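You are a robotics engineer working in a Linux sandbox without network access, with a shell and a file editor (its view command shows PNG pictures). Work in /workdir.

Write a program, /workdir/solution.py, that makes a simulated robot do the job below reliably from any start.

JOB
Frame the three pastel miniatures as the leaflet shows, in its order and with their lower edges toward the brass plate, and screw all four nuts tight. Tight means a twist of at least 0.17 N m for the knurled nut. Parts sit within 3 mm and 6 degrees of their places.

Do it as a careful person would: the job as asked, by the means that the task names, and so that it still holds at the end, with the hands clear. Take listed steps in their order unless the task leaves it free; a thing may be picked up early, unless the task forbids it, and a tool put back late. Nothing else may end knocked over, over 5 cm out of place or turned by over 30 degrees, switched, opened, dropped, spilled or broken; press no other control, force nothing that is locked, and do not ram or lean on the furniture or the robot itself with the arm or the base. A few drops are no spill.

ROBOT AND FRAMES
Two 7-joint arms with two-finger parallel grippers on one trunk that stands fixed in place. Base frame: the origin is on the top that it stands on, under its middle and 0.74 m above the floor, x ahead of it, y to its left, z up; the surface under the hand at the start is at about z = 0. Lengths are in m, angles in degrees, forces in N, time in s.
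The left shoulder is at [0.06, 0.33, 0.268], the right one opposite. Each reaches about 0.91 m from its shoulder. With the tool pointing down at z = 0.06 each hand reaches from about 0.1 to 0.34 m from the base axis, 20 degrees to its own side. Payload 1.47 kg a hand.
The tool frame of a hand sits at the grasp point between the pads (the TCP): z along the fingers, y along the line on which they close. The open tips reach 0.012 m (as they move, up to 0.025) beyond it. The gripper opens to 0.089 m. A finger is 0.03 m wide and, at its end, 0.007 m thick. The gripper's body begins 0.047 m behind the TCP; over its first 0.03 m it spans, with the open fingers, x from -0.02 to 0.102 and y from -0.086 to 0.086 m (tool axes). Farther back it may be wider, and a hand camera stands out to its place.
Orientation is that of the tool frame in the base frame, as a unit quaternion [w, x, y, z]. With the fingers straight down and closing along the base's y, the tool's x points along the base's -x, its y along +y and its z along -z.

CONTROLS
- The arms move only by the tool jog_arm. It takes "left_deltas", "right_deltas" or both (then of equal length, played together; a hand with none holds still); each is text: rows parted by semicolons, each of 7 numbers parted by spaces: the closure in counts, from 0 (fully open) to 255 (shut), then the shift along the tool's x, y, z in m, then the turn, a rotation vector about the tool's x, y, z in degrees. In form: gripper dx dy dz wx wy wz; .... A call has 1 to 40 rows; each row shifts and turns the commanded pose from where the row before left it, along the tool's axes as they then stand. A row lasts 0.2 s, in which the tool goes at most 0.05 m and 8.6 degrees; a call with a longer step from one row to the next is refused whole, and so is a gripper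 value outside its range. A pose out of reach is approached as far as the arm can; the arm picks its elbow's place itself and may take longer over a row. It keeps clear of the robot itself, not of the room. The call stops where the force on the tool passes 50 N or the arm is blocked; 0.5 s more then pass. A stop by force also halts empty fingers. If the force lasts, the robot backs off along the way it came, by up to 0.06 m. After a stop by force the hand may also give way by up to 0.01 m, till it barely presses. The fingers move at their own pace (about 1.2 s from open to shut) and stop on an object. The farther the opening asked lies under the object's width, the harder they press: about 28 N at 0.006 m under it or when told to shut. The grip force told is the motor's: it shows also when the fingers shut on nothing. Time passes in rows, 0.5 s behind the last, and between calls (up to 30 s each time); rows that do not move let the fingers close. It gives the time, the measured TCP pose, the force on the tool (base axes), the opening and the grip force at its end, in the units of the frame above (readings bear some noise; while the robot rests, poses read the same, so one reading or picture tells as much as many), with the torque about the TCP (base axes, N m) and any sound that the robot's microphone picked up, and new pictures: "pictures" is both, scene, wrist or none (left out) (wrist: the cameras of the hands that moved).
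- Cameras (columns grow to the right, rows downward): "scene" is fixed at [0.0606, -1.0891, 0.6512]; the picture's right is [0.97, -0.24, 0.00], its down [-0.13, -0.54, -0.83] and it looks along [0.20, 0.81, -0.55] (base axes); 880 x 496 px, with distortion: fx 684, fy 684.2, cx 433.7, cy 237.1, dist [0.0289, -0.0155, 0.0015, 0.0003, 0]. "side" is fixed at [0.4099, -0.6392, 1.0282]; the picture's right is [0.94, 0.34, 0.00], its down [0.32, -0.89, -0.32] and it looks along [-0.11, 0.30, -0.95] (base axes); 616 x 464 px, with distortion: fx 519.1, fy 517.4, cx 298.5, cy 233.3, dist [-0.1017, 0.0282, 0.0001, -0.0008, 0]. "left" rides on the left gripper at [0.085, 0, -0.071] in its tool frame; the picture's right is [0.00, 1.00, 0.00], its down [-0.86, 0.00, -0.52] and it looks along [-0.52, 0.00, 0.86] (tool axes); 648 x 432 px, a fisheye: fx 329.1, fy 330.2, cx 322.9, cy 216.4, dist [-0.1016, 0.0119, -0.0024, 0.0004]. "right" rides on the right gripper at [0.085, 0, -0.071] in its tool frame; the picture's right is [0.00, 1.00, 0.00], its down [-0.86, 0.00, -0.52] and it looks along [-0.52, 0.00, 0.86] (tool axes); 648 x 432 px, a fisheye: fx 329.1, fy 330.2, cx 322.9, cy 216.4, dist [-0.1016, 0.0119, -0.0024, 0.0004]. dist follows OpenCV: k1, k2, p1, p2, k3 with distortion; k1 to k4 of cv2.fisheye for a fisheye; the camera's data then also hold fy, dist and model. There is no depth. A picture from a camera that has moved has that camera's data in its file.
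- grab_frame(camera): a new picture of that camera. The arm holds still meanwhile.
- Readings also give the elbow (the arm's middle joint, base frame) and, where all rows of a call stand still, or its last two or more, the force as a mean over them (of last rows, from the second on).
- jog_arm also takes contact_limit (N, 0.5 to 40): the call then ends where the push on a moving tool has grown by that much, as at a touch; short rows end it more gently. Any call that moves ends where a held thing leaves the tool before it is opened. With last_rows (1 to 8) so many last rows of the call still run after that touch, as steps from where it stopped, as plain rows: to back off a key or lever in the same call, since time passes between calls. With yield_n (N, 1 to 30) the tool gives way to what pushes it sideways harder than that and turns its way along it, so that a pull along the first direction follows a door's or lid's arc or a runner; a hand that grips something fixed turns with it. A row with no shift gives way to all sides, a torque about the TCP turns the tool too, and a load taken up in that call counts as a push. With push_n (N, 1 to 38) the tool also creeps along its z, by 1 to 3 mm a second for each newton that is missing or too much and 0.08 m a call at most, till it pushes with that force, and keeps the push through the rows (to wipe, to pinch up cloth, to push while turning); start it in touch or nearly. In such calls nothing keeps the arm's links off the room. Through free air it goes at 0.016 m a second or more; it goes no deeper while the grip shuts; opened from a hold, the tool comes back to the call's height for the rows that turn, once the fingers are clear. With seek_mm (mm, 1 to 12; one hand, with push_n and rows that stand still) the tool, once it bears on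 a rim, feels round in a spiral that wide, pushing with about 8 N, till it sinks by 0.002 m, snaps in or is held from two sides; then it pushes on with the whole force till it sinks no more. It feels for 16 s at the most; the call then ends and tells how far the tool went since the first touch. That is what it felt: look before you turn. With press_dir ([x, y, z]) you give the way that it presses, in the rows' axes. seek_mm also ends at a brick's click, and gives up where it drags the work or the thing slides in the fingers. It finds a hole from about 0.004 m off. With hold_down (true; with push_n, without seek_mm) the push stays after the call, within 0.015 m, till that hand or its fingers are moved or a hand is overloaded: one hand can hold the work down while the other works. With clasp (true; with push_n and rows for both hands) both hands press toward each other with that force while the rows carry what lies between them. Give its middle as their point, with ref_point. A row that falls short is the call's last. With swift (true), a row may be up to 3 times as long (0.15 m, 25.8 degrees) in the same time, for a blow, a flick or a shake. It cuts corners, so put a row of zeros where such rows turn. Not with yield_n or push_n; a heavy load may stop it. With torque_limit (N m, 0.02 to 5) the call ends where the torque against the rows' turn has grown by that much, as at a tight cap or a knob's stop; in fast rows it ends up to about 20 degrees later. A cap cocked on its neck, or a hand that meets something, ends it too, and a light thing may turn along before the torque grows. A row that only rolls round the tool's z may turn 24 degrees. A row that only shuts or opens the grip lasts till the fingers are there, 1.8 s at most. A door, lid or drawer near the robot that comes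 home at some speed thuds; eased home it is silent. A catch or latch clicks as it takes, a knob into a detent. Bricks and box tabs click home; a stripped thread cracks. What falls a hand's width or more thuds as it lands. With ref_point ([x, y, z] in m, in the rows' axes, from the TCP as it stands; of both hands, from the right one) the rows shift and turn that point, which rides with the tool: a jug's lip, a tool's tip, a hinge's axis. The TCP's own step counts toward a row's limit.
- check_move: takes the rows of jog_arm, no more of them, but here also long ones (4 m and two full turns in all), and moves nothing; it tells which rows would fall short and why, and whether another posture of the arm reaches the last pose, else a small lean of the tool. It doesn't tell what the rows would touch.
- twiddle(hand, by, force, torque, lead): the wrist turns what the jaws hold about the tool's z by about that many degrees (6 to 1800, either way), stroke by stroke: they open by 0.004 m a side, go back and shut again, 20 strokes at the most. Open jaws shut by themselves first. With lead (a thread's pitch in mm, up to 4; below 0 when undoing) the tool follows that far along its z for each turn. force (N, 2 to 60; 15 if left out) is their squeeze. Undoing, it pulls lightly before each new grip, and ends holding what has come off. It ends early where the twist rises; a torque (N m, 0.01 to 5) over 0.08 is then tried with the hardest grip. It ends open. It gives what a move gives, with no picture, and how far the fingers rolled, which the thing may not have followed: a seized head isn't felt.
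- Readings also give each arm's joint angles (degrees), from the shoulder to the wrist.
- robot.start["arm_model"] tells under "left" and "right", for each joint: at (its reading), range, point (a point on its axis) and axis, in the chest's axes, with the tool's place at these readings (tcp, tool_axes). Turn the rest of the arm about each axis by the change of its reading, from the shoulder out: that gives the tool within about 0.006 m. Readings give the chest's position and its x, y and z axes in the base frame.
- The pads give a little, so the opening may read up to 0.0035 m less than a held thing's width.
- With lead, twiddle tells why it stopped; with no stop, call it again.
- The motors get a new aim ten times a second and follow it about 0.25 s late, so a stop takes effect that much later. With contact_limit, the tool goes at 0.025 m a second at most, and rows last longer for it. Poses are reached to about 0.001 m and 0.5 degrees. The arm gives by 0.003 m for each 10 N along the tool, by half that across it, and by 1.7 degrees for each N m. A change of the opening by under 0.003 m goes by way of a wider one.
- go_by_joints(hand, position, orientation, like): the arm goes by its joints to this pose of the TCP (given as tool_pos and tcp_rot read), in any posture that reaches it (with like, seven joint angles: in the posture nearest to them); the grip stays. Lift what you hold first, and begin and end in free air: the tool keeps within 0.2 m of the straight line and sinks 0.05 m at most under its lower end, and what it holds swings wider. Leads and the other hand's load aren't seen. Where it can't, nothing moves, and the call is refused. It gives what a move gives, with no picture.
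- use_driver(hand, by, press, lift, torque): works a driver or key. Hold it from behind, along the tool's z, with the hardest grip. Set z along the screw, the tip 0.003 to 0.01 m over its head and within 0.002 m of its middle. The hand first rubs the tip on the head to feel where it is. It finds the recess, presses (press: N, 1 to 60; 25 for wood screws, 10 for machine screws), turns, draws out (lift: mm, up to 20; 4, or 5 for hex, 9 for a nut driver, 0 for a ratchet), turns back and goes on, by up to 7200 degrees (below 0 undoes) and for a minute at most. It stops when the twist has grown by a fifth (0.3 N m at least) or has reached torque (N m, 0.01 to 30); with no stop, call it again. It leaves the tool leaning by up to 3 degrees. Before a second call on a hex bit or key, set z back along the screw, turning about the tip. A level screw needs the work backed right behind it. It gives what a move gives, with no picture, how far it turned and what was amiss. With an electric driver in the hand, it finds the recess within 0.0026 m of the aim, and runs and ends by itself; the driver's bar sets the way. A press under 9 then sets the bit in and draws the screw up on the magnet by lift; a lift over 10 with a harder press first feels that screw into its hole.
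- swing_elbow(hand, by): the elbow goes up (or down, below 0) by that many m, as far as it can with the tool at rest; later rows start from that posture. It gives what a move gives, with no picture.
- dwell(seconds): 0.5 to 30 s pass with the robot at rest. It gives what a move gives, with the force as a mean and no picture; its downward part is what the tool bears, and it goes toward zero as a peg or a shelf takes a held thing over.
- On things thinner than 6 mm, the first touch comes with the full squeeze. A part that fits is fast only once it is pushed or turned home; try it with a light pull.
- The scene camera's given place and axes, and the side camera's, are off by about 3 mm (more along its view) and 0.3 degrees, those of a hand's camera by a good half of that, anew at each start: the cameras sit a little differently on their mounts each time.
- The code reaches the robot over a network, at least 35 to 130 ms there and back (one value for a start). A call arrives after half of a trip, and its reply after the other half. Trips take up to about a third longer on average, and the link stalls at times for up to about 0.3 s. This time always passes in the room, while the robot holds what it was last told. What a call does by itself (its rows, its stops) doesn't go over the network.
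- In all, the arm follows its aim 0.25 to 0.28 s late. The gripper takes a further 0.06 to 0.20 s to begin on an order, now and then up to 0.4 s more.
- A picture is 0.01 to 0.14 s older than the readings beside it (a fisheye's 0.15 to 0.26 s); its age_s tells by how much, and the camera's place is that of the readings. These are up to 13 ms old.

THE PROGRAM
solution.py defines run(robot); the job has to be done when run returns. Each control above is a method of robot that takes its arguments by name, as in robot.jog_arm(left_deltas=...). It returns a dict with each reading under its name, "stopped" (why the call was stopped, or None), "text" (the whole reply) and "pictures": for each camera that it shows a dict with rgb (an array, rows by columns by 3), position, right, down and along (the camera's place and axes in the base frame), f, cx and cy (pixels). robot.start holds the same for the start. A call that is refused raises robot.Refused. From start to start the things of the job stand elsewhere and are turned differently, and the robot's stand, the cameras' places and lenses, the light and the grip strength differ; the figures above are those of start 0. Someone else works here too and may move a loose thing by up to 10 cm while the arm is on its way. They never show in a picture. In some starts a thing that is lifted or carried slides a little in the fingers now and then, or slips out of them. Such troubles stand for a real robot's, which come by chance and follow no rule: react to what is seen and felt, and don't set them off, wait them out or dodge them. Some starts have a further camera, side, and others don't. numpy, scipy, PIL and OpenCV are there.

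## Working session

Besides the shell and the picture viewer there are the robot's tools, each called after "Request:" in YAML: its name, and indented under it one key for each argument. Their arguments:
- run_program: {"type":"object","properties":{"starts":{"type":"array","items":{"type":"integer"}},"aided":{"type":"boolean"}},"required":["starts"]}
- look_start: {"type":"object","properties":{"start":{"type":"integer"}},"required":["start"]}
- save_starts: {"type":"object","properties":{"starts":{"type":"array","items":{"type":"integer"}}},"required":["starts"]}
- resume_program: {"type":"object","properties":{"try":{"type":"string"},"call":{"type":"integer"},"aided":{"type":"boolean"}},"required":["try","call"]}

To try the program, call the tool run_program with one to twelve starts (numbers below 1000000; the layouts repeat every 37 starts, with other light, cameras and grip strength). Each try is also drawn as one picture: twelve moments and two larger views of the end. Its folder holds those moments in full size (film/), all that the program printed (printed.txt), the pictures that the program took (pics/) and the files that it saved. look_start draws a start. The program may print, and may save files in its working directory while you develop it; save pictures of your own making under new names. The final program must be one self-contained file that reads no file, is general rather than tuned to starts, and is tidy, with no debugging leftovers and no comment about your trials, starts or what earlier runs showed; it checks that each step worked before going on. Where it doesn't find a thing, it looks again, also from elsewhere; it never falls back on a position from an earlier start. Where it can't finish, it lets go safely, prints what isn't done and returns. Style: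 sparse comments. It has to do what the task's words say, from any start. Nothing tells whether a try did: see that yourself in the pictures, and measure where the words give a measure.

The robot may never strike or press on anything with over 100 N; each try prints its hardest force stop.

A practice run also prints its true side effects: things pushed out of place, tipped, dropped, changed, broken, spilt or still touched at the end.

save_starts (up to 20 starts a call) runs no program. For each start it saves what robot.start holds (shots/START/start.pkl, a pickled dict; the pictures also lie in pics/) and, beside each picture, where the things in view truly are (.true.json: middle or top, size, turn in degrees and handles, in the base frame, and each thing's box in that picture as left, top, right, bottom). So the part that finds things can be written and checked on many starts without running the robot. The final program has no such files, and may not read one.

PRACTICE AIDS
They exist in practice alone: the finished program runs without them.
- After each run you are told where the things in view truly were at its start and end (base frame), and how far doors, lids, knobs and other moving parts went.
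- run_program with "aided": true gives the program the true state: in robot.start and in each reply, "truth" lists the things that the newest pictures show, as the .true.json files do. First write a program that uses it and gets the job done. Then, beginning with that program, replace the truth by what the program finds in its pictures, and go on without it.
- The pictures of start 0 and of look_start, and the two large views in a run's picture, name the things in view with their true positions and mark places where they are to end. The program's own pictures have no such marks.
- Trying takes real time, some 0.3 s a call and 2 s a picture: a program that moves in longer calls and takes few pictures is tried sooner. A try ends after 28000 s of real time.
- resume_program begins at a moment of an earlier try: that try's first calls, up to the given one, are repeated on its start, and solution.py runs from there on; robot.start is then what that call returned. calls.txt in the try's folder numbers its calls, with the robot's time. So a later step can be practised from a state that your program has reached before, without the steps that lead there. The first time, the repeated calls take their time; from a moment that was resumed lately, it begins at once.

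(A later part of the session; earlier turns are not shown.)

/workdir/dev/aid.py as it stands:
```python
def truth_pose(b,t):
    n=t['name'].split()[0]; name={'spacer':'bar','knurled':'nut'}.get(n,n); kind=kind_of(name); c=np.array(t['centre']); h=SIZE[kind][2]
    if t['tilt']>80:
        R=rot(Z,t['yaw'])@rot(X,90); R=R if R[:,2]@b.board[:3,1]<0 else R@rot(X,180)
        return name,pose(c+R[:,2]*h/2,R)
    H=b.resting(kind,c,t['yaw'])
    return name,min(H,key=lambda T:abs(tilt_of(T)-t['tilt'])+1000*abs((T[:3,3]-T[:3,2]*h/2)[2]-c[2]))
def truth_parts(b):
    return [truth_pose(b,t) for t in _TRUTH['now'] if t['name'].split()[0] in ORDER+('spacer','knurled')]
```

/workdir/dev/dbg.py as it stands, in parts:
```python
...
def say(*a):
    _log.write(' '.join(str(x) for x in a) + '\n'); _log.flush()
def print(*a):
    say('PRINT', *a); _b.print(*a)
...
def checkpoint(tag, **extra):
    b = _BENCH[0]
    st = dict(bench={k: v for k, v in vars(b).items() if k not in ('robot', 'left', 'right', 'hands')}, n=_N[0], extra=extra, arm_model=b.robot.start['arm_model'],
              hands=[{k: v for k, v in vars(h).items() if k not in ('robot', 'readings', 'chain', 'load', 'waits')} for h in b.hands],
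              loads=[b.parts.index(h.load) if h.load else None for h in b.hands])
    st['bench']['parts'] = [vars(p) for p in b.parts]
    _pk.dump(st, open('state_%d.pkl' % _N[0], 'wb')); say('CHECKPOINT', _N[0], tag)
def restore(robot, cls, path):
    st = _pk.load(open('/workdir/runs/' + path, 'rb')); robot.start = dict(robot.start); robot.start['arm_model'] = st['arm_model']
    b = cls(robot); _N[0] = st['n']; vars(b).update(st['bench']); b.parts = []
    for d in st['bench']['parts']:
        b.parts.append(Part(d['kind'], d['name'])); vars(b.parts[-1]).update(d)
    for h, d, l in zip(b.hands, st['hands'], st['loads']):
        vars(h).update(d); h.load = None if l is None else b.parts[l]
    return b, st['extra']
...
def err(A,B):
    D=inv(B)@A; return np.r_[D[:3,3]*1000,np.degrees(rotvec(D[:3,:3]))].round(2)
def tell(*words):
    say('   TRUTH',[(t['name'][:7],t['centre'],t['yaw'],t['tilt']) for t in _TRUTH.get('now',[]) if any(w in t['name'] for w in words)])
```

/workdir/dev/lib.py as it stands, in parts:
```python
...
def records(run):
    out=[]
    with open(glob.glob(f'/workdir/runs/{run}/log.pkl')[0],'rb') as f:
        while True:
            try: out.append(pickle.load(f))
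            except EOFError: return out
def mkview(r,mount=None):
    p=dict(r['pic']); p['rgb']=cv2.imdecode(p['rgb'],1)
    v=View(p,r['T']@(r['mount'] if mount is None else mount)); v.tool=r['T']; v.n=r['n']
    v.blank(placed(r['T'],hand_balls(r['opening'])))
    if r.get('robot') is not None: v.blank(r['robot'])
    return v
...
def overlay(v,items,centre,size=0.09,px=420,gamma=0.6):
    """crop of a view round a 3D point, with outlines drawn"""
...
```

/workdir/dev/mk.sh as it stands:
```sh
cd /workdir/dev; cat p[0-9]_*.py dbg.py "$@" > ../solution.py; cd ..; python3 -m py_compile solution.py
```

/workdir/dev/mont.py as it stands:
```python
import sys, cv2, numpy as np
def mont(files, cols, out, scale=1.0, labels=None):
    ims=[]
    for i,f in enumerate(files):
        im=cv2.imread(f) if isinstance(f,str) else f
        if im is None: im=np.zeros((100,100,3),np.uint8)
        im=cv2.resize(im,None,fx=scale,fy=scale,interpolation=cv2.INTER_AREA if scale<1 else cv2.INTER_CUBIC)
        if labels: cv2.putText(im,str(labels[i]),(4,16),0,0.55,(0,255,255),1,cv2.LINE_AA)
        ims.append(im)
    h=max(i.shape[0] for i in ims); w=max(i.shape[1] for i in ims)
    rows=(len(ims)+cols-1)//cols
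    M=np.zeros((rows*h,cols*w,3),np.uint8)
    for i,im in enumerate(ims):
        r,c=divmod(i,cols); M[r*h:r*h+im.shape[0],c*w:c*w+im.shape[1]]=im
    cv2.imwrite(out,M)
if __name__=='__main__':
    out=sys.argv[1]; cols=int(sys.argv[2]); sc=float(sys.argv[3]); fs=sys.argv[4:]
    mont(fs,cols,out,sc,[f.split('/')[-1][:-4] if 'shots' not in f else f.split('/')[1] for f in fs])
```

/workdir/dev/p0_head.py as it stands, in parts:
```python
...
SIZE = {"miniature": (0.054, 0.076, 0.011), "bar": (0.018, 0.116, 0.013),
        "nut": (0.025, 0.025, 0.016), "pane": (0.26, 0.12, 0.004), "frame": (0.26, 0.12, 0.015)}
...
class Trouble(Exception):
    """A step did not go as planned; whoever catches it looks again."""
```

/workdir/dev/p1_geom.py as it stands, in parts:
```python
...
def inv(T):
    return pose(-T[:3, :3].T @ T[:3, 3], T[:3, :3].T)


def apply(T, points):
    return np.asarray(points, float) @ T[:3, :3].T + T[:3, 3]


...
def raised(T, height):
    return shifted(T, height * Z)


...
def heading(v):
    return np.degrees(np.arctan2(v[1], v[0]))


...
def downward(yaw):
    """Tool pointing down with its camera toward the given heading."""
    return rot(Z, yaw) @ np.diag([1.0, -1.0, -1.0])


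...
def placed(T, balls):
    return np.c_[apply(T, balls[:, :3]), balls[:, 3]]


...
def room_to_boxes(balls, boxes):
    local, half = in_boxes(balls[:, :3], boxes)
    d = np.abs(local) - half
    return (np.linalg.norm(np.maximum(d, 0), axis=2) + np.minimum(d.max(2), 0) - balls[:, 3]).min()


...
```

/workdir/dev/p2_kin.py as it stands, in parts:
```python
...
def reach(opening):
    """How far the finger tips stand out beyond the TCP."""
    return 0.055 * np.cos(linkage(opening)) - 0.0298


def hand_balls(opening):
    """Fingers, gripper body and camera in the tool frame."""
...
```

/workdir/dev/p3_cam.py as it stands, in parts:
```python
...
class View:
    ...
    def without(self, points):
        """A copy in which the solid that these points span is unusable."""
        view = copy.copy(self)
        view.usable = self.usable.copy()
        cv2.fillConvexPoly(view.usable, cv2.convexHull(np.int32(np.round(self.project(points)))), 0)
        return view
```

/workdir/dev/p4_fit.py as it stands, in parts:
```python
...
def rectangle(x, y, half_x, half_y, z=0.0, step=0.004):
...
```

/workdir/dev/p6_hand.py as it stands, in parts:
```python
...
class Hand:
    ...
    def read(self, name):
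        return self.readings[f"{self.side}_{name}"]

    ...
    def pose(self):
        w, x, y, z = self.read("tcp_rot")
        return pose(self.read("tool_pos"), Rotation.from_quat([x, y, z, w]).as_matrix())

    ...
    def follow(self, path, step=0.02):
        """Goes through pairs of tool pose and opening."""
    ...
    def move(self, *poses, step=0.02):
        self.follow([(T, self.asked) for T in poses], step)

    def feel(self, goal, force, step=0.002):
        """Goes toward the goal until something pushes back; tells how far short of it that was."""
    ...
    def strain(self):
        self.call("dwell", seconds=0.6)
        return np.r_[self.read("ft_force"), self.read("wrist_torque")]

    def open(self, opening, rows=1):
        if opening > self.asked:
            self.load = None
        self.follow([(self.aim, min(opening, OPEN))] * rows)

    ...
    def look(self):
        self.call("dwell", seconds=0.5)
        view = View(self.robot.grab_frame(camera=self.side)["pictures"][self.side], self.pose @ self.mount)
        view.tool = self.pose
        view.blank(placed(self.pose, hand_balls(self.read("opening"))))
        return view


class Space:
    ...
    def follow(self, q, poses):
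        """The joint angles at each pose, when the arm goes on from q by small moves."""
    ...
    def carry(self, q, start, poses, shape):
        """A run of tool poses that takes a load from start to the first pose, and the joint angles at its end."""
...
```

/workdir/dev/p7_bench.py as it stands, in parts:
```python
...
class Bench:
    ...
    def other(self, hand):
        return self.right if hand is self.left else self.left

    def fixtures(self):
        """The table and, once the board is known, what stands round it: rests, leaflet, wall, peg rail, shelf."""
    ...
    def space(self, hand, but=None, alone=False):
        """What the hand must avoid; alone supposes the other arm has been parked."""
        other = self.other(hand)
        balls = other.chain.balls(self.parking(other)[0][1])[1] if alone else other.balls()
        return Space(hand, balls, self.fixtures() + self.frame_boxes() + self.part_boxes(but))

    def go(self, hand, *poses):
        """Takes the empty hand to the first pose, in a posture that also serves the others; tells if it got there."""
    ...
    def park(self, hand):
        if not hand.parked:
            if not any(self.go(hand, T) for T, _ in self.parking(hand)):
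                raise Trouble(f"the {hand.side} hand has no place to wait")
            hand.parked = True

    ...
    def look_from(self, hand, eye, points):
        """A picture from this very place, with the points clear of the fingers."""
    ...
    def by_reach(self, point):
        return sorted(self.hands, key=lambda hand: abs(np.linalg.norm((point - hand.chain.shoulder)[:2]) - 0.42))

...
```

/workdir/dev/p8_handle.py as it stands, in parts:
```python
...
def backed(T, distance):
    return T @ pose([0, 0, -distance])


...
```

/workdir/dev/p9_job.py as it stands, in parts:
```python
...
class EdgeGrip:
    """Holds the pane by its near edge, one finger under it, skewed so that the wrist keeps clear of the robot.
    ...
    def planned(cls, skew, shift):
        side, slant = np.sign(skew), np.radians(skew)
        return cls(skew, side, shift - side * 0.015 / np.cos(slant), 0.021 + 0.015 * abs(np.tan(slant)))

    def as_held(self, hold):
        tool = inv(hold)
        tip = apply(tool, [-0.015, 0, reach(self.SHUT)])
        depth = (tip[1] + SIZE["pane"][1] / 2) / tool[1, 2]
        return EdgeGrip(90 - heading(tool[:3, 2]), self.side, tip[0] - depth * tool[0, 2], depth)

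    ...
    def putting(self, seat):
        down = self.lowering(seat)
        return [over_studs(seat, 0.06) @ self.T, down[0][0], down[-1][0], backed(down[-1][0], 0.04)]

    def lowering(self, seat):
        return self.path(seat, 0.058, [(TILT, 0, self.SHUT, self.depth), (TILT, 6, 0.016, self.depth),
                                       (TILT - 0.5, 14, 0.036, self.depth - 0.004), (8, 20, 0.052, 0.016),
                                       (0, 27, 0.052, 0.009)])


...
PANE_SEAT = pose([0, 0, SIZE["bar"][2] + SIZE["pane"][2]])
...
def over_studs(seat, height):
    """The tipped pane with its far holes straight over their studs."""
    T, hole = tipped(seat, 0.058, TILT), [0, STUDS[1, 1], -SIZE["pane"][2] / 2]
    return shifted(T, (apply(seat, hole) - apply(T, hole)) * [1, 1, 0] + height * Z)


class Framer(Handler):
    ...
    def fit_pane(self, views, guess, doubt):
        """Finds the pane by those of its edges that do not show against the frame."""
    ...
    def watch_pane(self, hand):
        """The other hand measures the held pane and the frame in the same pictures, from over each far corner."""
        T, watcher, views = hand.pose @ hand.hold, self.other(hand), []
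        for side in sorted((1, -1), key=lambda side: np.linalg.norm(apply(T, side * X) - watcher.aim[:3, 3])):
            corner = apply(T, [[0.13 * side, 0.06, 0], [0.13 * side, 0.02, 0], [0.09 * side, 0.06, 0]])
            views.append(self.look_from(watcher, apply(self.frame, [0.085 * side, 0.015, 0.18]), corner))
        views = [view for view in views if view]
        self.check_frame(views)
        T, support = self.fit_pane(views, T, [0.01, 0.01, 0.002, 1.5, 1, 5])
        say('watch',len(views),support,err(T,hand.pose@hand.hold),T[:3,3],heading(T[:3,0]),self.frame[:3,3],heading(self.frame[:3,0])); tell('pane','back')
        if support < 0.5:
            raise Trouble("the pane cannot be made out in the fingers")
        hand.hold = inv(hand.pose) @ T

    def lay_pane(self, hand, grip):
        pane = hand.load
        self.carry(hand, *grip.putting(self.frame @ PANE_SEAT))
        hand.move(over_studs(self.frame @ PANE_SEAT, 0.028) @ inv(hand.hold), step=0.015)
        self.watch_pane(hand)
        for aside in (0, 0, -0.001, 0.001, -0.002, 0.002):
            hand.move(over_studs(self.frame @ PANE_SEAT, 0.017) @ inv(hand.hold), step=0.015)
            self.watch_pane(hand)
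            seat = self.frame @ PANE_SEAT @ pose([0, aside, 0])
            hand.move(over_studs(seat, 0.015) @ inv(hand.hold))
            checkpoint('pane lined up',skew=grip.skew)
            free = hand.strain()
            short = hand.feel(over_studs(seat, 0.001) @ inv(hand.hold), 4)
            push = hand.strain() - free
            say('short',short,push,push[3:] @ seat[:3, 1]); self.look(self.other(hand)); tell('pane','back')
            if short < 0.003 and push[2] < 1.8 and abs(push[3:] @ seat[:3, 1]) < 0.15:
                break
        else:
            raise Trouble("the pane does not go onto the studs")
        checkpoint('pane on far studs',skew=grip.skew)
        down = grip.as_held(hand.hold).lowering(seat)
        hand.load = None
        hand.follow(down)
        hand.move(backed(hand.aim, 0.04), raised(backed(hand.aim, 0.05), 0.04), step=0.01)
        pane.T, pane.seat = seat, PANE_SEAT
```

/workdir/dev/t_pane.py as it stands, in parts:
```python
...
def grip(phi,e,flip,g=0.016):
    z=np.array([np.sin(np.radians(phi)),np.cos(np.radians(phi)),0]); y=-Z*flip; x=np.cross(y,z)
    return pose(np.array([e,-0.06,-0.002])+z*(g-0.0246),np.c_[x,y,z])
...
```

Request:
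resume_program:
  try: "014_start4"
  call: 228
  aided: true

```text
start 4: the program crashed; ended at 392 s after 35 calls; force stops 0; side effects: frame pane is still touched; framing board is still touched; picture: runs/016_start4/film.png
truly, at the start (base frame, m): sunset miniature middle [0.209, -0.291, 0.016], turned -43.0 degrees; birch miniature middle [0.047, -0.488, 0.006], turned 29.0 degrees; moonlight miniature middle [0.201, -0.195, 0.016], turned 108.0 degrees; spacer bar middle [0.067, -0.177, 0.007], turned 155.0 degrees; spacer bar middle [0.242, -0.625, 0.017], turned 53.0 degrees; acrylic pane middle [0.273, 0.025, 0.04], turned 0.0 degrees; knurled nut middle [0.434, -0.515, 0.012], turned -68.0 degrees; knurled nut middle [0.345, -0.454, 0.018], turned 7.0 degrees; knurled nut middle [0.278, -0.536, 0.018], turned 2.0 degrees; knurled nut middle [0.391, -0.572, 0.018], turned -1.0 degrees; leaflet middle [0.551, -0.27, 0.133], turned -89.0 degrees; frame back middle [0.328, -0.25, 0.03], turned -90.0 degrees; framing work board middle [0.273, -0.25, 0.019], turned -90.0 degrees
truly, at the end (base frame, m): sunset miniature middle [0.332, -0.178, 0.028], turned -90.0 degrees; birch miniature middle [0.332, -0.25, 0.028], turned -90.0 degrees; moonlight miniature middle [0.333, -0.321, 0.028], turned -90.0 degrees; spacer bar middle [0.328, -0.131, 0.032], turned -90.0 degrees; spacer bar middle [0.329, -0.369, 0.032], turned -90.0 degrees; acrylic pane middle [0.328, -0.249, 0.041], turned -90.0 degrees; knurled nut middle [0.434, -0.515, 0.012], turned -67.0 degrees; knurled nut middle [0.345, -0.454, 0.018], turned 7.0 degrees; knurled nut middle [0.278, -0.536, 0.018], turned 2.0 degrees; knurled nut middle [0.391, -0.572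, 0.018], turned -1.0 degrees; framing work board middle [0.273, -0.25, 0.019], turned -90.0 degrees; frame back middle [0.328, -0.25, 0.03], turned -90.0 degrees; leaflet middle [0.551, -0.27, 0.133], turned -89.0 degrees
Traceback (most recent call last):
  File "solution.py", line 1593, in run
    b.lay_pane(hand,grip); b.look(b.other(hand)); tell('pane','back'); checkpoint('pane laid')
    ~~~~~~~~~~^^^^^^^^^^^
  File "solution.py", line 1502, in lay_pane
    hand.follow(down)
    ~~~~~~~~~~~^^^^^^
  File "solution.py", line 743, in follow
    self.arrive(start, reply)
    ~~~~~~~~~~~^^^^^^^^^^^^^^
  File "solution.py", line 721, in arrive
    raise Trouble(reply["stopped"] or f"the {self.side} hand fell short")
<run_path>.Trouble: the left hand fell short
```

```bash
cd /workdir && for r in 015_start1 016_start4; do echo == $r; grep -E "TROUBLE|!!|^watch|^short|CHECK|^pane|TRUTH|press|^\[" runs/$r/log.txt | cut -c1-200; done
```

```text
== 015_start1
[0. 0. 0. 0. 0. 0.]
watch 1 0.9108714881497593 [-0.85 -2.56  0.07  0.34 -0.3   1.9 ] [0.4266 0.151  0.0825] -88.06384279669395 [0.4281 0.1508 0.025 ] -89.91825978730611
   TRUTH [('acrylic', [0.428, 0.149, 0.08], 92.0, 13), ('frame b', [0.428, 0.15, 0.03], -90.0, 0)]
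watch 1 0.9738436745689115 [ 0.11  0.05  0.1   0.19 -0.13 -0.12] [0.4297 0.1501 0.0709] -90.11804578464636 [0.4281 0.1508 0.025 ] -89.92101258809457
   TRUTH [('acrylic', [0.431, 0.148, 0.068], 90.0, 13), ('frame b', [0.428, 0.15, 0.03], -90.0, 0)]
CHECKPOINT 242 pane lined up
short 0.006135127336994992 [ 0.1   0.1  -0.6   0.03 -0.01  0.01] 0.029986185592511535
   TRUTH [('acrylic', [0.43, 0.149, 0.059], 90.0, 13), ('frame b', [0.428, 0.15, 0.03], -90.0, 0)]
watch 1 0.9711818277005895 [-0.57 -0.61  0.21  0.08 -0.18  0.1 ] [0.4288 0.1503 0.072 ] -89.92927522190233 [0.4282 0.1507 0.025 ] -89.91562767493163
   TRUTH [('acrylic', [0.43, 0.148, 0.069], 90.0, 13), ('frame b', [0.428, 0.15, 0.03], -90.0, 0)]
CHECKPOINT 252 pane lined up
short 0.006971769531844529 [-1.    1.9   1.7  -0.16 -0.25  0.  ] -0.16036797010634118
   TRUTH [('acrylic', [0.431, 0.149, 0.061], 90.0, 12), ('frame b', [0.428, 0.15, 0.03], -90.0, 0)]
watch 1 0.9368290651771009 [ 0.65  0.68  0.13  0.01  0.11 -0.06] [0.4301 0.15   0.0707] -89.77066941775473 [0.4282 0.1505 0.025 ] -89.90645500255106
   TRUTH [('acrylic', [0.431, 0.148, 0.068], 90.0, 13), ('frame b', [0.428, 0.15, 0.03], -90.0, 0)]
CHECKPOINT 262 pane lined up
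short 0.0 [-1.1   0.    1.8  -0.08 -0.15  0.13] -0.08024479349933183
   TRUTH [('acrylic', [0.43, 0.149, 0.053], 90.0, 12), ('frame b', [0.428, 0.15, 0.03], -90.0, 0)]
CHECKPOINT 267 pane on far studs
   TRUTH [('acrylic', [0.429, 0.15, 0.04], 90.0, 0), ('frame b', [0.429, 0.15, 0.03], -90.0, 0)]
CHECKPOINT 271 pane laid
== 016_start4
[0. 0. 0. 0. 0. 0.]
   !! r go_by_joints go_by_joints was refused: it found no way there; nothing moved swing<go<look_from<watch_pane o 0.0232 [ 0.4294 -0.3355  0.1339]
   !! r go_by_joints go_by_joints was refused: it found no way there; nothing moved swing<go<look_from<watch_pane o 0.0232 [ 0.4294 -0.3355  0.1339]
   !! r go_by_joints go_by_joints was refused: it found no way there; nothing moved swing<go<look_from<watch_pane o 0.0232 [ 0.4294 -0.3355  0.1339]
watch 2 0.7008291708832317 [ 0.67 -1.48 -1.99 -0.68  0.23 -2.84] [ 0.3277 -0.2492  0.0808] -92.81092638752745 [ 0.3282 -0.2497  0.025 ] -89.70267025970432
   TRUTH [('acrylic', [0.328, -0.249, 0.08], -93.0, 13), ('frame b', [0.329, -0.25, 0.03], -90.0, 0)]
   !! r go_by_joints go_by_joints was refused: it found no way there; nothing moved swing<go<look_from<watch_pane o 0.0232 [ 0.4291 -0.1651  0.1338]
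   !! r go_by_joints go_by_joints was refused: it found no way there; nothing moved swing<go<look_from<watch_pane o 0.0232 [ 0.4291 -0.1651  0.1338]
   !! r go_by_joints go_by_joints was refused: it found no way there; nothing moved swing<go<look_from<watch_pane o 0.0232 [ 0.4291 -0.1651  0.1338]
   !! r go_by_joints go_by_joints was refused: it found no way there; nothing moved swing<go<look_from<watch_pane o 0.0232 [ 0.4291 -0.1651  0.1338]
   !! r go_by_joints go_by_joints was refused: it found no way there; nothing moved swing<go<look_from<watch_pane o 0.0232 [ 0.4291 -0.1651  0.1338]
watch 2 0.7175545945479967 [-0.18  1.06 -0.24 -0.   -0.12 -0.04] [ 0.3307 -0.2491  0.0702] -89.89986652498682 [ 0.3286 -0.2499  0.025 ] -89.84094450514412
   TRUTH [('acrylic', [0.33, -0.249, 0.07], -90.0, 12), ('frame b', [0.329, -0.25, 0.03], -90.0, 0)]
CHECKPOINT 249 pane lined up
short 0.0 [ 1.2  -0.9  -0.4  -0.03 -0.02 -0.02] -0.030055405174047655
   TRUTH [('acrylic', [0.329, -0.249, 0.055], -90.0, 12), ('frame b', [0.329, -0.25, 0.03], -90.0, 0)]
CHECKPOINT 254 pane on far studs
```

```bash
cd /workdir && tail -7 runs/016_start4/log.txt | cut -c1-600; tail -3 runs/016_start4/calls.txt | cut -c1-1500
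```

```text
CHECKPOINT 249 pane lined up
    l jog #251 385s [ 0.2594 -0.2269  0.0696] o0.0041 F [-0.4, -0.1, -0.8]    feel<lay_pane<run<<module>
short 0.0 [ 1.2  -0.9  -0.4  -0.03 -0.02 -0.02] -0.030055405174047655
    view 4 r look<lay_pane<run<<module>
   TRUTH [('acrylic', [0.329, -0.249, 0.055], -90.0, 12), ('frame b', [0.329, -0.25, 0.03], -90.0, 0)]
CHECKPOINT 254 pane on far studs
    l jog #255 392s [ 0.2587 -0.2287  0.067 ] o0.0494 F [2.1, 7.2, 22.6]    follow<lay_pane<run<<module>
253 387.2 s dwell
254 387.3 s grab_frame
255 392.2 s jog_arm
```

View /workdir/runs/016_start4/film.png

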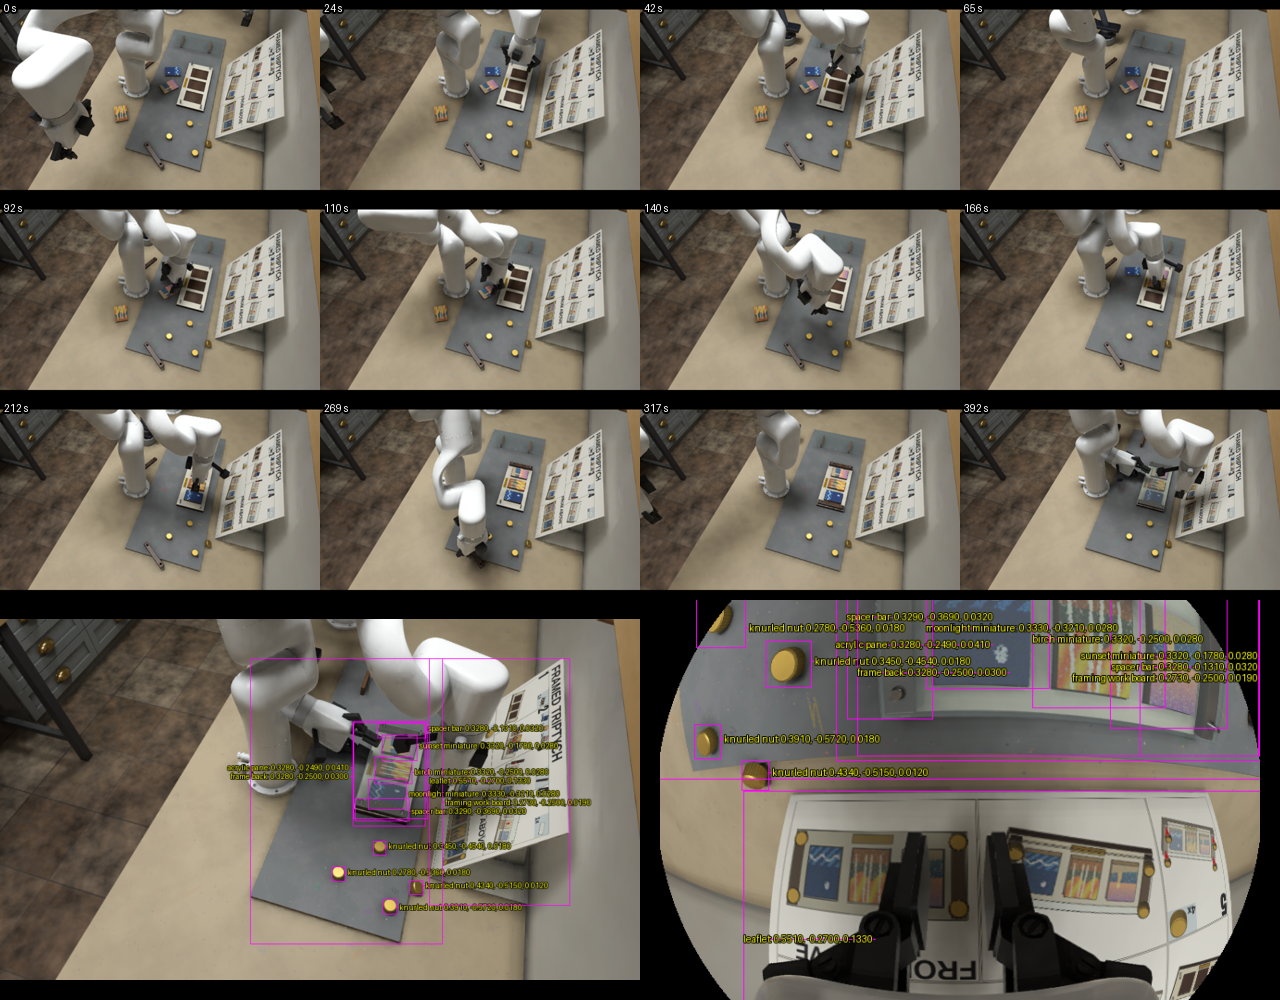

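```bash
cd /workdir && cat > dev/e9.py <<'E'
def run(robot):
    b,x=restore(robot,Framer,'016_start4/state_254.pkl')
    hand=b.left; grip=EdgeGrip.planned(x['skew'],-0.025); g=grip.as_held(hand.hold); print(g.skew,g.x,g.depth)
    down=g.lowering(b.frame@PANE_SEAT); hand.load=None; sp=b.space(hand)
    print('first',err(down[0][0],hand.aim))
    for i in range(0,len(down),4):
        T,o=down[i:i+4][-1]
        try: hand.follow(down[i:i+4])
        except Trouble as e: print(e)
        print(i,err(hand.pose,T),'%.4f %.4f'%(o,hand.read('opening')),hand.read('ft_force'),hand.read('joint angles'),'%.1f'%(1000*room_to_boxes(placed(T,hand_balls(o)),b.fixtures())),[l for l in hand.readings['text'].split('\n') if not l.startswith(('left_','right','time','chest'))])
E
sh dev/mk.sh e9.py
```

```text
(no output)
```

Request:
resume_program:
  try: "016_start4"
  call: 254
  aided: true

```text
start 4: the program ran to its end; ended at 394 s after 6 calls; force stops 0; side effects: frame pane is still touched; picture: runs/017_start4/film.png
truly, at the start (base frame, m): sunset miniature middle [0.209, -0.291, 0.016], turned -43.0 degrees; birch miniature middle [0.047, -0.488, 0.006], turned 29.0 degrees; moonlight miniature middle [0.201, -0.195, 0.016], turned 108.0 degrees; spacer bar middle [0.067, -0.177, 0.007], turned 155.0 degrees; spacer bar middle [0.242, -0.625, 0.017], turned 53.0 degrees; acrylic pane middle [0.273, 0.025, 0.04], turned 0.0 degrees; knurled nut middle [0.434, -0.515, 0.012], turned -68.0 degrees; knurled nut middle [0.345, -0.454, 0.018], turned 7.0 degrees; knurled nut middle [0.278, -0.536, 0.018], turned 2.0 degrees; knurled nut middle [0.391, -0.572, 0.018], turned -1.0 degrees; leaflet middle [0.551, -0.27, 0.133], turned -89.0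 degrees; frame back middle [0.328, -0.25, 0.03], turned -90.0 degrees; framing work board middle [0.273, -0.25, 0.019], turned -90.0 degrees
truly, at the end (base frame, m): sunset miniature middle [0.332, -0.178, 0.028], turned -90.0 degrees; birch miniature middle [0.332, -0.25, 0.028], turned -90.0 degrees; moonlight miniature middle [0.333, -0.321, 0.028], turned -90.0 degrees; spacer bar middle [0.328, -0.131, 0.032], turned -90.0 degrees; spacer bar middle [0.329, -0.369, 0.032], turned -90.0 degrees; acrylic pane middle [0.328, -0.249, 0.042], turned -90.0 degrees; knurled nut middle [0.434, -0.515, 0.012], turned -67.0 degrees; knurled nut middle [0.345, -0.454, 0.018], turned 7.0 degrees; knurled nut middle [0.278, -0.536, 0.018], turned 2.0 degrees; knurled nut middle [0.391, -0.572, 0.018], turned -1.0 degrees; framing work board middle [0.273, -0.25, 0.019], turned -90.0 degrees; frame back middle [0.328, -0.25, 0.03], turned -90.0 degrees; leaflet middle [0.551, -0.27, 0.133], turned -89.0 degrees
7.118786703846311 -0.03613427699160026 0.014023370941912448
first [-0.11  2.18  0.86 -0.7  -0.    0.  ]
0 [-0.85  2.02 -0.58  1.47 -0.24  0.03] 0.0130 0.0133 [0.0, 0.3, -0.6] [105.6, 45.0, -16.7, 104.4, -78.0, 65.7, 56.9] 15.5 ["left joints allow a turn about the tool's z of: [10.0, -110.0]"]
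the left hand fell short
4 [-0.85  9.65  1.03  7.47 -0.23 -0.02] 0.0280 0.0282 [0.4, -0.6, -1.8] [105.6, 44.9, -16.7, 104.5, -78.0, 65.7, 56.9] 25.4 ["left joints allow a turn about the tool's z of: [10.0, -110.0]"]
the left hand fell short
8 [-0.9  14.73 -1.85 11.48 -0.2  -0.23] 0.0424 0.0317 [-0.1, -0.2, -0.3] [105.6, 44.9, -16.7, 104.5, -78.1, 65.7, 56.9] 29.8 ['left hand out of reach, approached as far as the arm can: row 1 (row 1: the arm would meet the other arm; short by 0.006 m and 4.0 degrees)', "left joints allow a turn about the tool's z of: [10.0, -110.0]"]
the left hand fell short
12 [-1.12 13.21 -7.97 12.84 -0.1  -0.64] 0.0520 0.0457 [0.9, 0.8, -0.1] [105.6, 44.9, -16.7, 104.5, -78.1, 65.7, 57.0] 25.5 ['left hand out of reach, approached as far as the arm can: row 1 (row 1: the arm would meet the other arm; short by 0.008 m and 6.0 degrees)', "left joints allow a turn about the tool's z of: [10.0, -110.0]"]
the left hand fell short
16 [-1.4   2.94 -7.37 12.21  0.09 -1.28] 0.0520 0.0518 [-0.6, -0.1, -1.1] [105.6, 45.0, -16.7, 104.5, -78.1, 65.6, 57.0] 15.8 ['left hand out of reach, approached as far as the arm can: row 1 (row 1: the arm would meet the other arm; short by 0.007 m and 6.0 degrees)', "left joints allow a turn about the tool's z of: [10.0, -110.0]"]
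the left hand fell short
20 [-1.49  0.3  -7.42 12.06  0.15 -1.43] 0.0520 0.0518 [0.7, -0.1, -1.3] [105.6, 45.0, -16.7, 104.5, -78.1, 65.6, 57.0] 13.3 ['left hand out of reach, approached as far as the arm can: row 1 (row 1: the arm would meet the other arm; short by 0.004 m and 6.0 degrees)', "left joints allow a turn about the tool's z of: [10.0, -110.0]"]
```

```bash
cd /workdir && python3 - <<'E'
s=open('dev/p9_job.py').read()
s=s.replace('''            views.append(self.look_from(watcher, apply(self.frame, [0.085 * side, 0.015, 0.18]), corner))
        views = [view for view in views if view]
''','''            tries = (self.look_from(watcher, apply(self.frame, [x * side, 0.015, 0.18]), corner)
                     for x in (0.085, 0.04, 0, -0.04))
            views += itertools.islice(filter(None, tries), 1)
''')
a=s.index("    def lay_pane(self")
s=s[:a]+'''    def hook_pane(self, hand, seat):
        """Lets the far holes down on their studs; tells whether both went on."""
        hand.move(over_studs(seat, 0.015) @ inv(hand.hold))
        free = hand.strain()
        for _ in range(4):
            short = hand.feel(over_studs(seat, 0.001) @ inv(hand.hold), 4)
            push = hand.strain() - free
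            say('short',short,push,push[3:] @ seat[:3, 1])
            if push[2] > 2.5 or abs(push[3:] @ seat[:3, 1]) > 0.22:
                return False
            if short < 0.001:
                return True
        return False

    def lay_pane(self, hand, grip):
        pane = hand.load
        self.carry(hand, *grip.putting(self.frame @ PANE_SEAT))
        hand.move(over_studs(self.frame @ PANE_SEAT, 0.028) @ inv(hand.hold), step=0.015)
        self.watch_pane(hand)
        for aside in (0, 0, -0.001, 0.001, -0.002, 0.002):
            hand.move(over_studs(self.frame @ PANE_SEAT, 0.017) @ inv(hand.hold), step=0.015)
            self.watch_pane(hand)
            self.park(self.other(hand))
            seat = self.frame @ PANE_SEAT @ pose([0, aside, 0])
            checkpoint('pane lined up',skew=grip.skew)
            if self.hook_pane(hand, seat):
                break
        else:
            raise Trouble("the pane does not go onto the studs")
        down = grip.as_held(hand.hold).lowering(seat)
        hand.load = None
        hand.follow(down)
        hand.move(backed(hand.aim, 0.04), raised(backed(hand.aim, 0.05), 0.04), step=0.01)
        pane.T, pane.seat = seat, PANE_SEAT

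    def touch(self, point, force):
        """How far above this point on the frame the shut fingers first meet something."""
        hand, point = self.by_reach(self.frame[:3, 3])[0], apply(self.frame, point)
        self.park(self.other(hand))
        hand.open(0.002)
        outward = heading(point - hand.chain.shoulder)
        for turn in (0, 90, -90, 180):
            T = pose(point + reach(0.002) * Z, downward(outward + turn))
            if self.go(hand, raised(T, 0.04), T):
                hand.move(raised(T, 0.018))
                hand.feel(raised(T, -0.004), force)
                return hand, hand.pose[2, 3] - T[2, 3]
        raise Trouble("no hand can get over the frame")
'''
open('dev/p9_job.py','w').write(s)
open('dev/e9.py','w').write('''
def run(robot):
    import os
    s=os.getcwd().split('start')[-1]
    b,x=restore(robot,Framer,'014_start%s/state_%d.pkl'%(s,{'0':210,'1':231,'4':228}[s]))
    hand=[h for h in b.hands if h.load][0]
    grip=EdgeGrip.planned(x['skew'],-0.025 if s=='4' else 0); hand.hold=hand.hold@pose([0,0.008,0])
    b.lay_pane(hand,grip); h,z=b.touch([0,0,0.017],5); say('touch',z); h.move(raised(h.aim,0.06)); b.look(h); tell('pane','back'); checkpoint('pane laid')
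''')
E
sh dev/mk.sh e9.py
```

```text
(no output)
```

Request:
resume_program:
  try: "014_start1"
  call: 231
  aided: true

```text
start 1: the program ran to its end; ended at 374 s after 33 calls; force stops 0; side effects: none; picture: runs/018_start1/film.png
truly, at the start (base frame, m): sunset miniature middle [0.173, -0.099, 0.006], turned -179.0 degrees; birch miniature middle [0.315, 0.2, 0.016], turned 178.0 degrees; moonlight miniature middle [0.187, 0.13, 0.011], turned -76.0 degrees; spacer bar middle [0.397, -0.07, 0.017], turned -39.0 degrees; spacer bar middle [0.524, -0.149, 0.016], turned -103.0 degrees; acrylic pane middle [0.373, 0.425, 0.04], turned 0.0 degrees; knurled nut middle [0.189, 0.001, 0.008], turned -73.0 degrees; knurled nut middle [0.408, -0.196, 0.018], turned -78.0 degrees; knurled nut middle [0.355, -0.211, 0.018], turned -29.0 degrees; knurled nut middle [0.297, -0.071, 0.018], turned 36.0 degrees; frame back middle [0.428, 0.15, 0.03], turned -90.0 degrees; framing work board middle [0.373, 0.15, 0.019], turned -90.0 degrees; leaflet middle [0.652, 0.167, 0.133], turned -90.0 degrees
truly, at the end (base frame, m): sunset miniature middle [0.433, 0.222, 0.028], turned -90.0 degrees; birch miniature middle [0.433, 0.15, 0.028], turned -90.0 degrees; moonlight miniature middle [0.432, 0.078, 0.028], turned -90.0 degrees; spacer bar middle [0.427, 0.269, 0.032], turned -90.0 degrees; spacer bar middle [0.429, 0.032, 0.032], turned -90.0 degrees; acrylic pane middle [0.429, 0.149, 0.04], turned 90.0 degrees; knurled nut middle [0.189, 0.001, 0.008], turned -73.0 degrees; knurled nut middle [0.408, -0.196, 0.018], turned -78.0 degrees; knurled nut middle [0.355, -0.211, 0.018], turned -29.0 degrees; knurled nut middle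 [0.297, -0.071, 0.018], turned 36.0 degrees; frame back middle [0.428, 0.15, 0.03], turned -90.0 degrees; framing work board middle [0.373, 0.15, 0.019], turned -90.0 degrees; leaflet middle [0.652, 0.167, 0.133], turned -90.0 degrees
```

Request:
resume_program:
  try: "014_start4"
  call: 228
  aided: true

```text
start 4: the program crashed; ended at 401 s after 36 calls; force stops 0; side effects: none; picture: runs/019_start4/film.png
truly, at the start (base frame, m): sunset miniature middle [0.209, -0.291, 0.016], turned -43.0 degrees; birch miniature middle [0.047, -0.488, 0.006], turned 29.0 degrees; moonlight miniature middle [0.201, -0.195, 0.016], turned 108.0 degrees; spacer bar middle [0.067, -0.177, 0.007], turned 155.0 degrees; spacer bar middle [0.242, -0.625, 0.017], turned 53.0 degrees; acrylic pane middle [0.273, 0.025, 0.04], turned 0.0 degrees; knurled nut middle [0.434, -0.515, 0.012], turned -68.0 degrees; knurled nut middle [0.345, -0.454, 0.018], turned 7.0 degrees; knurled nut middle [0.278, -0.536, 0.018], turned 2.0 degrees; knurled nut middle [0.391, -0.572, 0.018], turned -1.0 degrees; leaflet middle [0.551, -0.27, 0.133], turned -89.0 degrees; frame back middle [0.328, -0.25, 0.03], turned -90.0 degrees; framing work board middle [0.273, -0.25, 0.019], turned -90.0 degrees
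truly, at the end (base frame, m): sunset miniature middle [0.332, -0.178, 0.028], turned -90.0 degrees; birch miniature middle [0.332, -0.25, 0.028], turned -90.0 degrees; moonlight miniature middle [0.333, -0.321, 0.028], turned -90.0 degrees; spacer bar middle [0.328, -0.131, 0.032], turned -90.0 degrees; spacer bar middle [0.328, -0.369, 0.032], turned -90.0 degrees; acrylic pane middle [0.327, -0.249, 0.04], turned -90.0 degrees; knurled nut middle [0.434, -0.515, 0.012], turned -67.0 degrees; knurled nut middle [0.345, -0.454, 0.018], turned 7.0 degrees; knurled nut middle [0.278, -0.536, 0.018], turned 2.0 degrees; knurled nut middle [0.391, -0.572, 0.018], turned -1.0 degrees; framing work board middle [0.273, -0.25, 0.019], turned -90.0 degrees; frame back middle [0.329, -0.25, 0.03], turned -90.0 degrees; leaflet middle [0.551, -0.27, 0.133], turned -89.0 degrees
Traceback (most recent call last):
  File "solution.py", line 1617, in run
    b.lay_pane(hand,grip); h,z=b.touch([0,0,0.017],5); say('touch',z); h.move(raised(h.aim,0.06)); b.look(h); tell('pane','back'); checkpoint('pane laid')
    ~~~~~~~~~~^^^^^^^^^^^
  File "solution.py", line 1513, in lay_pane
    hand.move(backed(hand.aim, 0.04), raised(backed(hand.aim, 0.05), 0.04), step=0.01)
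    ~~~~~~~~~^^^^^^^^^^^^^^^^^^^^^^^^^^^^^^^^^^^^^^^^^^^^^^^^^^^^^^^^^^^^^^^^^^^^^^^^^
  File "solution.py", line 746, in move
    self.follow([(T, self.asked) for T in poses], step)
    ~~~~~~~~~~~^^^^^^^^^^^^^^^^^^^^^^^^^^^^^^^^^^^^^^^^
  File "solution.py", line 743, in follow
    self.arrive(start, reply)
    ~~~~~~~~~~~^^^^^^^^^^^^^^
  File "solution.py", line 721, in arrive
    raise Trouble(reply["stopped"] or f"the {self.side} hand fell short")
<run_path>.Trouble: the left hand fell short
```

```bash
cd /workdir && for r in 018_start1 019_start4; do echo == $r; grep -E "TROUBLE|!!|^watch|^short|CHECK|^pane|TRUTH|press|^touch|follow<lay_pane" runs/$r/log.txt | cut -c1-200; done
```

```text
== 018_start1
watch 2 0.8642528308110772 [-0.84 -1.64 -0.22 -0.66 -0.57  1.73] [0.4276 0.151  0.0821] -87.98995334938144 [0.428  0.1505 0.025 ] -89.81353748311032
   TRUTH [('acrylic', [0.428, 0.149, 0.08], 92.0, 13), ('frame b', [0.428, 0.15, 0.03], -90.0, 0)]
watch 2 0.7948481232776337 [-0.01 -0.01 -0.04 -0.5  -0.28 -0.15] [0.4294 0.1501 0.0704] -89.83797556863242 [0.4278 0.1506 0.025 ] -89.85916286336949
   TRUTH [('acrylic', [0.43, 0.148, 0.068], 90.0, 12), ('frame b', [0.428, 0.15, 0.03], -90.0, 0)]
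CHECKPOINT 251 pane lined up
short 0.0006654003702842026 [-0.1  -0.1   0.5   0.02 -0.02  0.05] 0.019950778192832298
    l jog #256 360s [0.365  0.1513 0.0678] o0.0516 F [0.3, 0.2, -0.7]    follow<lay_pane<run<<module>
touch -1.507179154607019e-05
   TRUTH [('acrylic', [0.429, 0.149, 0.04], 90.0, 0), ('frame b', [0.428, 0.15, 0.03], -90.0, 0)]
CHECKPOINT 264 pane laid
== 019_start4
   !! r go_by_joints go_by_joints was refused: it found no way there; nothing moved swing<go<look_from<<genexpr> o 0.0232 [ 0.4282 -0.3352  0.1335]
   !! r go_by_joints go_by_joints was refused: it found no way there; nothing moved swing<go<look_from<<genexpr> o 0.0232 [ 0.4282 -0.3352  0.1335]
   !! r go_by_joints go_by_joints was refused: it found no way there; nothing moved swing<go<look_from<<genexpr> o 0.0232 [ 0.4282 -0.3352  0.1335]
watch 2 0.6436692628048444 [ 0.03 -2.37 -2.1  -0.91 -0.11 -2.82] [ 0.3271 -0.2488  0.0804] -92.60170053732715 [ 0.3281 -0.2497  0.025 ] -89.78456116456594
   TRUTH [('acrylic', [0.328, -0.249, 0.079], -93.0, 13), ('frame b', [0.329, -0.25, 0.03], -90.0, 0)]
   !! r go_by_joints go_by_joints was refused: it found no way there; nothing moved swing<go<look_from<<genexpr> o 0.0232 [ 0.4282 -0.1649  0.1338]
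   !! r go_by_joints go_by_joints was refused: it found no way there; nothing moved swing<go<look_from<<genexpr> o 0.0232 [ 0.4282 -0.1649  0.1338]
   !! r go_by_joints go_by_joints was refused: it found no way there; nothing moved swing<go<look_from<<genexpr> o 0.0232 [ 0.4282 -0.1649  0.1338]
   !! r go_by_joints go_by_joints was refused: it found no way there; nothing moved swing<go<look_from<<genexpr> o 0.0232 [ 0.4282 -0.1649  0.1338]
   !! r go_by_joints go_by_joints was refused: it found no way there; nothing moved swing<go<look_from<<genexpr> o 0.0232 [ 0.4282 -0.1649  0.1338]
watch 2 0.7925394133728314 [ 0.42  1.96 -0.25  0.22  0.32  0.15] [ 0.3319 -0.2496  0.0704] -89.78705791256286 [ 0.3286 -0.2498  0.025 ] -89.84895623604783
   TRUTH [('acrylic', [0.331, -0.249, 0.07], -90.0, 12), ('frame b', [0.329, -0.25, 0.03], -90.0, 0)]
CHECKPOINT 250 pane lined up
short 0.0 [-1.4   0.6   0.2  -0.01  0.03 -0.03] -0.009920879013493622
    l jog #255 399s [ 0.2663 -0.228   0.0672] o0.0520 F [-0.5, -0.1, -0.4]    follow<lay_pane<run<<module>
```

```bash
cd /workdir && cat > /tmp/d.py <<'E'
exec(open('/workdir/dev/lib.py').read())
class B(Framer):
    def __init__(s,r): s.frame=r['frame']
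ims=[]
for run in ('018_start1','019_start4'):
    R=records(run)[2:4]; V=[mkview(r) for r in R]; b=B(R[0]); t=[t for t in R[0]['truth'] if 'pane' in t['name']][0]; print(t)
    G=over_studs(b.frame@PANE_SEAT,0.017)
    for vs in (V,V[:1],V[1:]):
        T,su=b.fit_pane(vs,G,[0.01, 0.01, 0.002, 1.5, 1, 5]); print(su,err(T,G),apply(T,[0,0,-0.002])*1000)
    T,su=b.fit_pane(V,G,[0.01, 0.01, 0.002, 1.5, 1, 5])
    solid = np.vstack([rectangle(0, 0, 0.1312, 0.0612, z)[:, 0] for z in (-0.015, 0)]+ [rectangle(0, 0, 0.129, 0.059, SIZE["bar"][2])[:, 0]])
    for v in V:
        print(apply(inv(b.frame),v.eye))
        w=v.without(apply(b.frame,solid))
        for x in (-0.11,0.11): ims.append(overlay(w,[(T,pane_outline,(0,0,255))],apply(T,[x,0.01,0]),0.13,460,0.8))
mont(ims,4,'/workdir/v/a.png',1,list(range(len(ims))))
E
python3 /tmp/d.py
```

```text
{'name': 'acrylic pane', 'centre': [0.43, 0.148, 0.068], 'size': [0.26, 0.12, 0.004], 'yaw': 90.0, 'tilt': 12, 'foot_top_z': [0.052, 0.084]}
0.7815970514039242 [ 0.362  0.084 -0.514 -0.618 -0.163 -0.078] [428.937 150.163  68.5  ]
0.9283301292662821 [ 0.519  0.263 -0.619 -0.278  0.056 -0.043] [429.103 150.015  68.357]
0.9172075785587589 [ 0.428 -0.016 -1.389 -0.319 -0.569 -0.155] [428.668 150.082  67.663]
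[-0.04   0.015  0.18 ]
[0.085 0.015 0.179]
{'name': 'acrylic pane', 'centre': [0.331, -0.249, 0.07], 'size': [0.26, 0.12, 0.004], 'yaw': -90.0, 'tilt': 12, 'foot_top_z': [0.056, 0.085]}
0.7931138914488641 [-0.046  2.544 -0.013  0.081  0.22   0.055] [ 331.548 -249.67    68.473]
0.9808470879545063 [-0.108  2.654  0.07   0.176  0.107  0.032] [ 331.676 -249.611   68.531]
0.8197202417257281 [-0.267  1.878  0.199  0.179 -0.041  0.25 ] [ 330.943 -249.461   68.818]
[-0.085  0.014  0.18 ]
[0.085 0.015 0.18 ]
```

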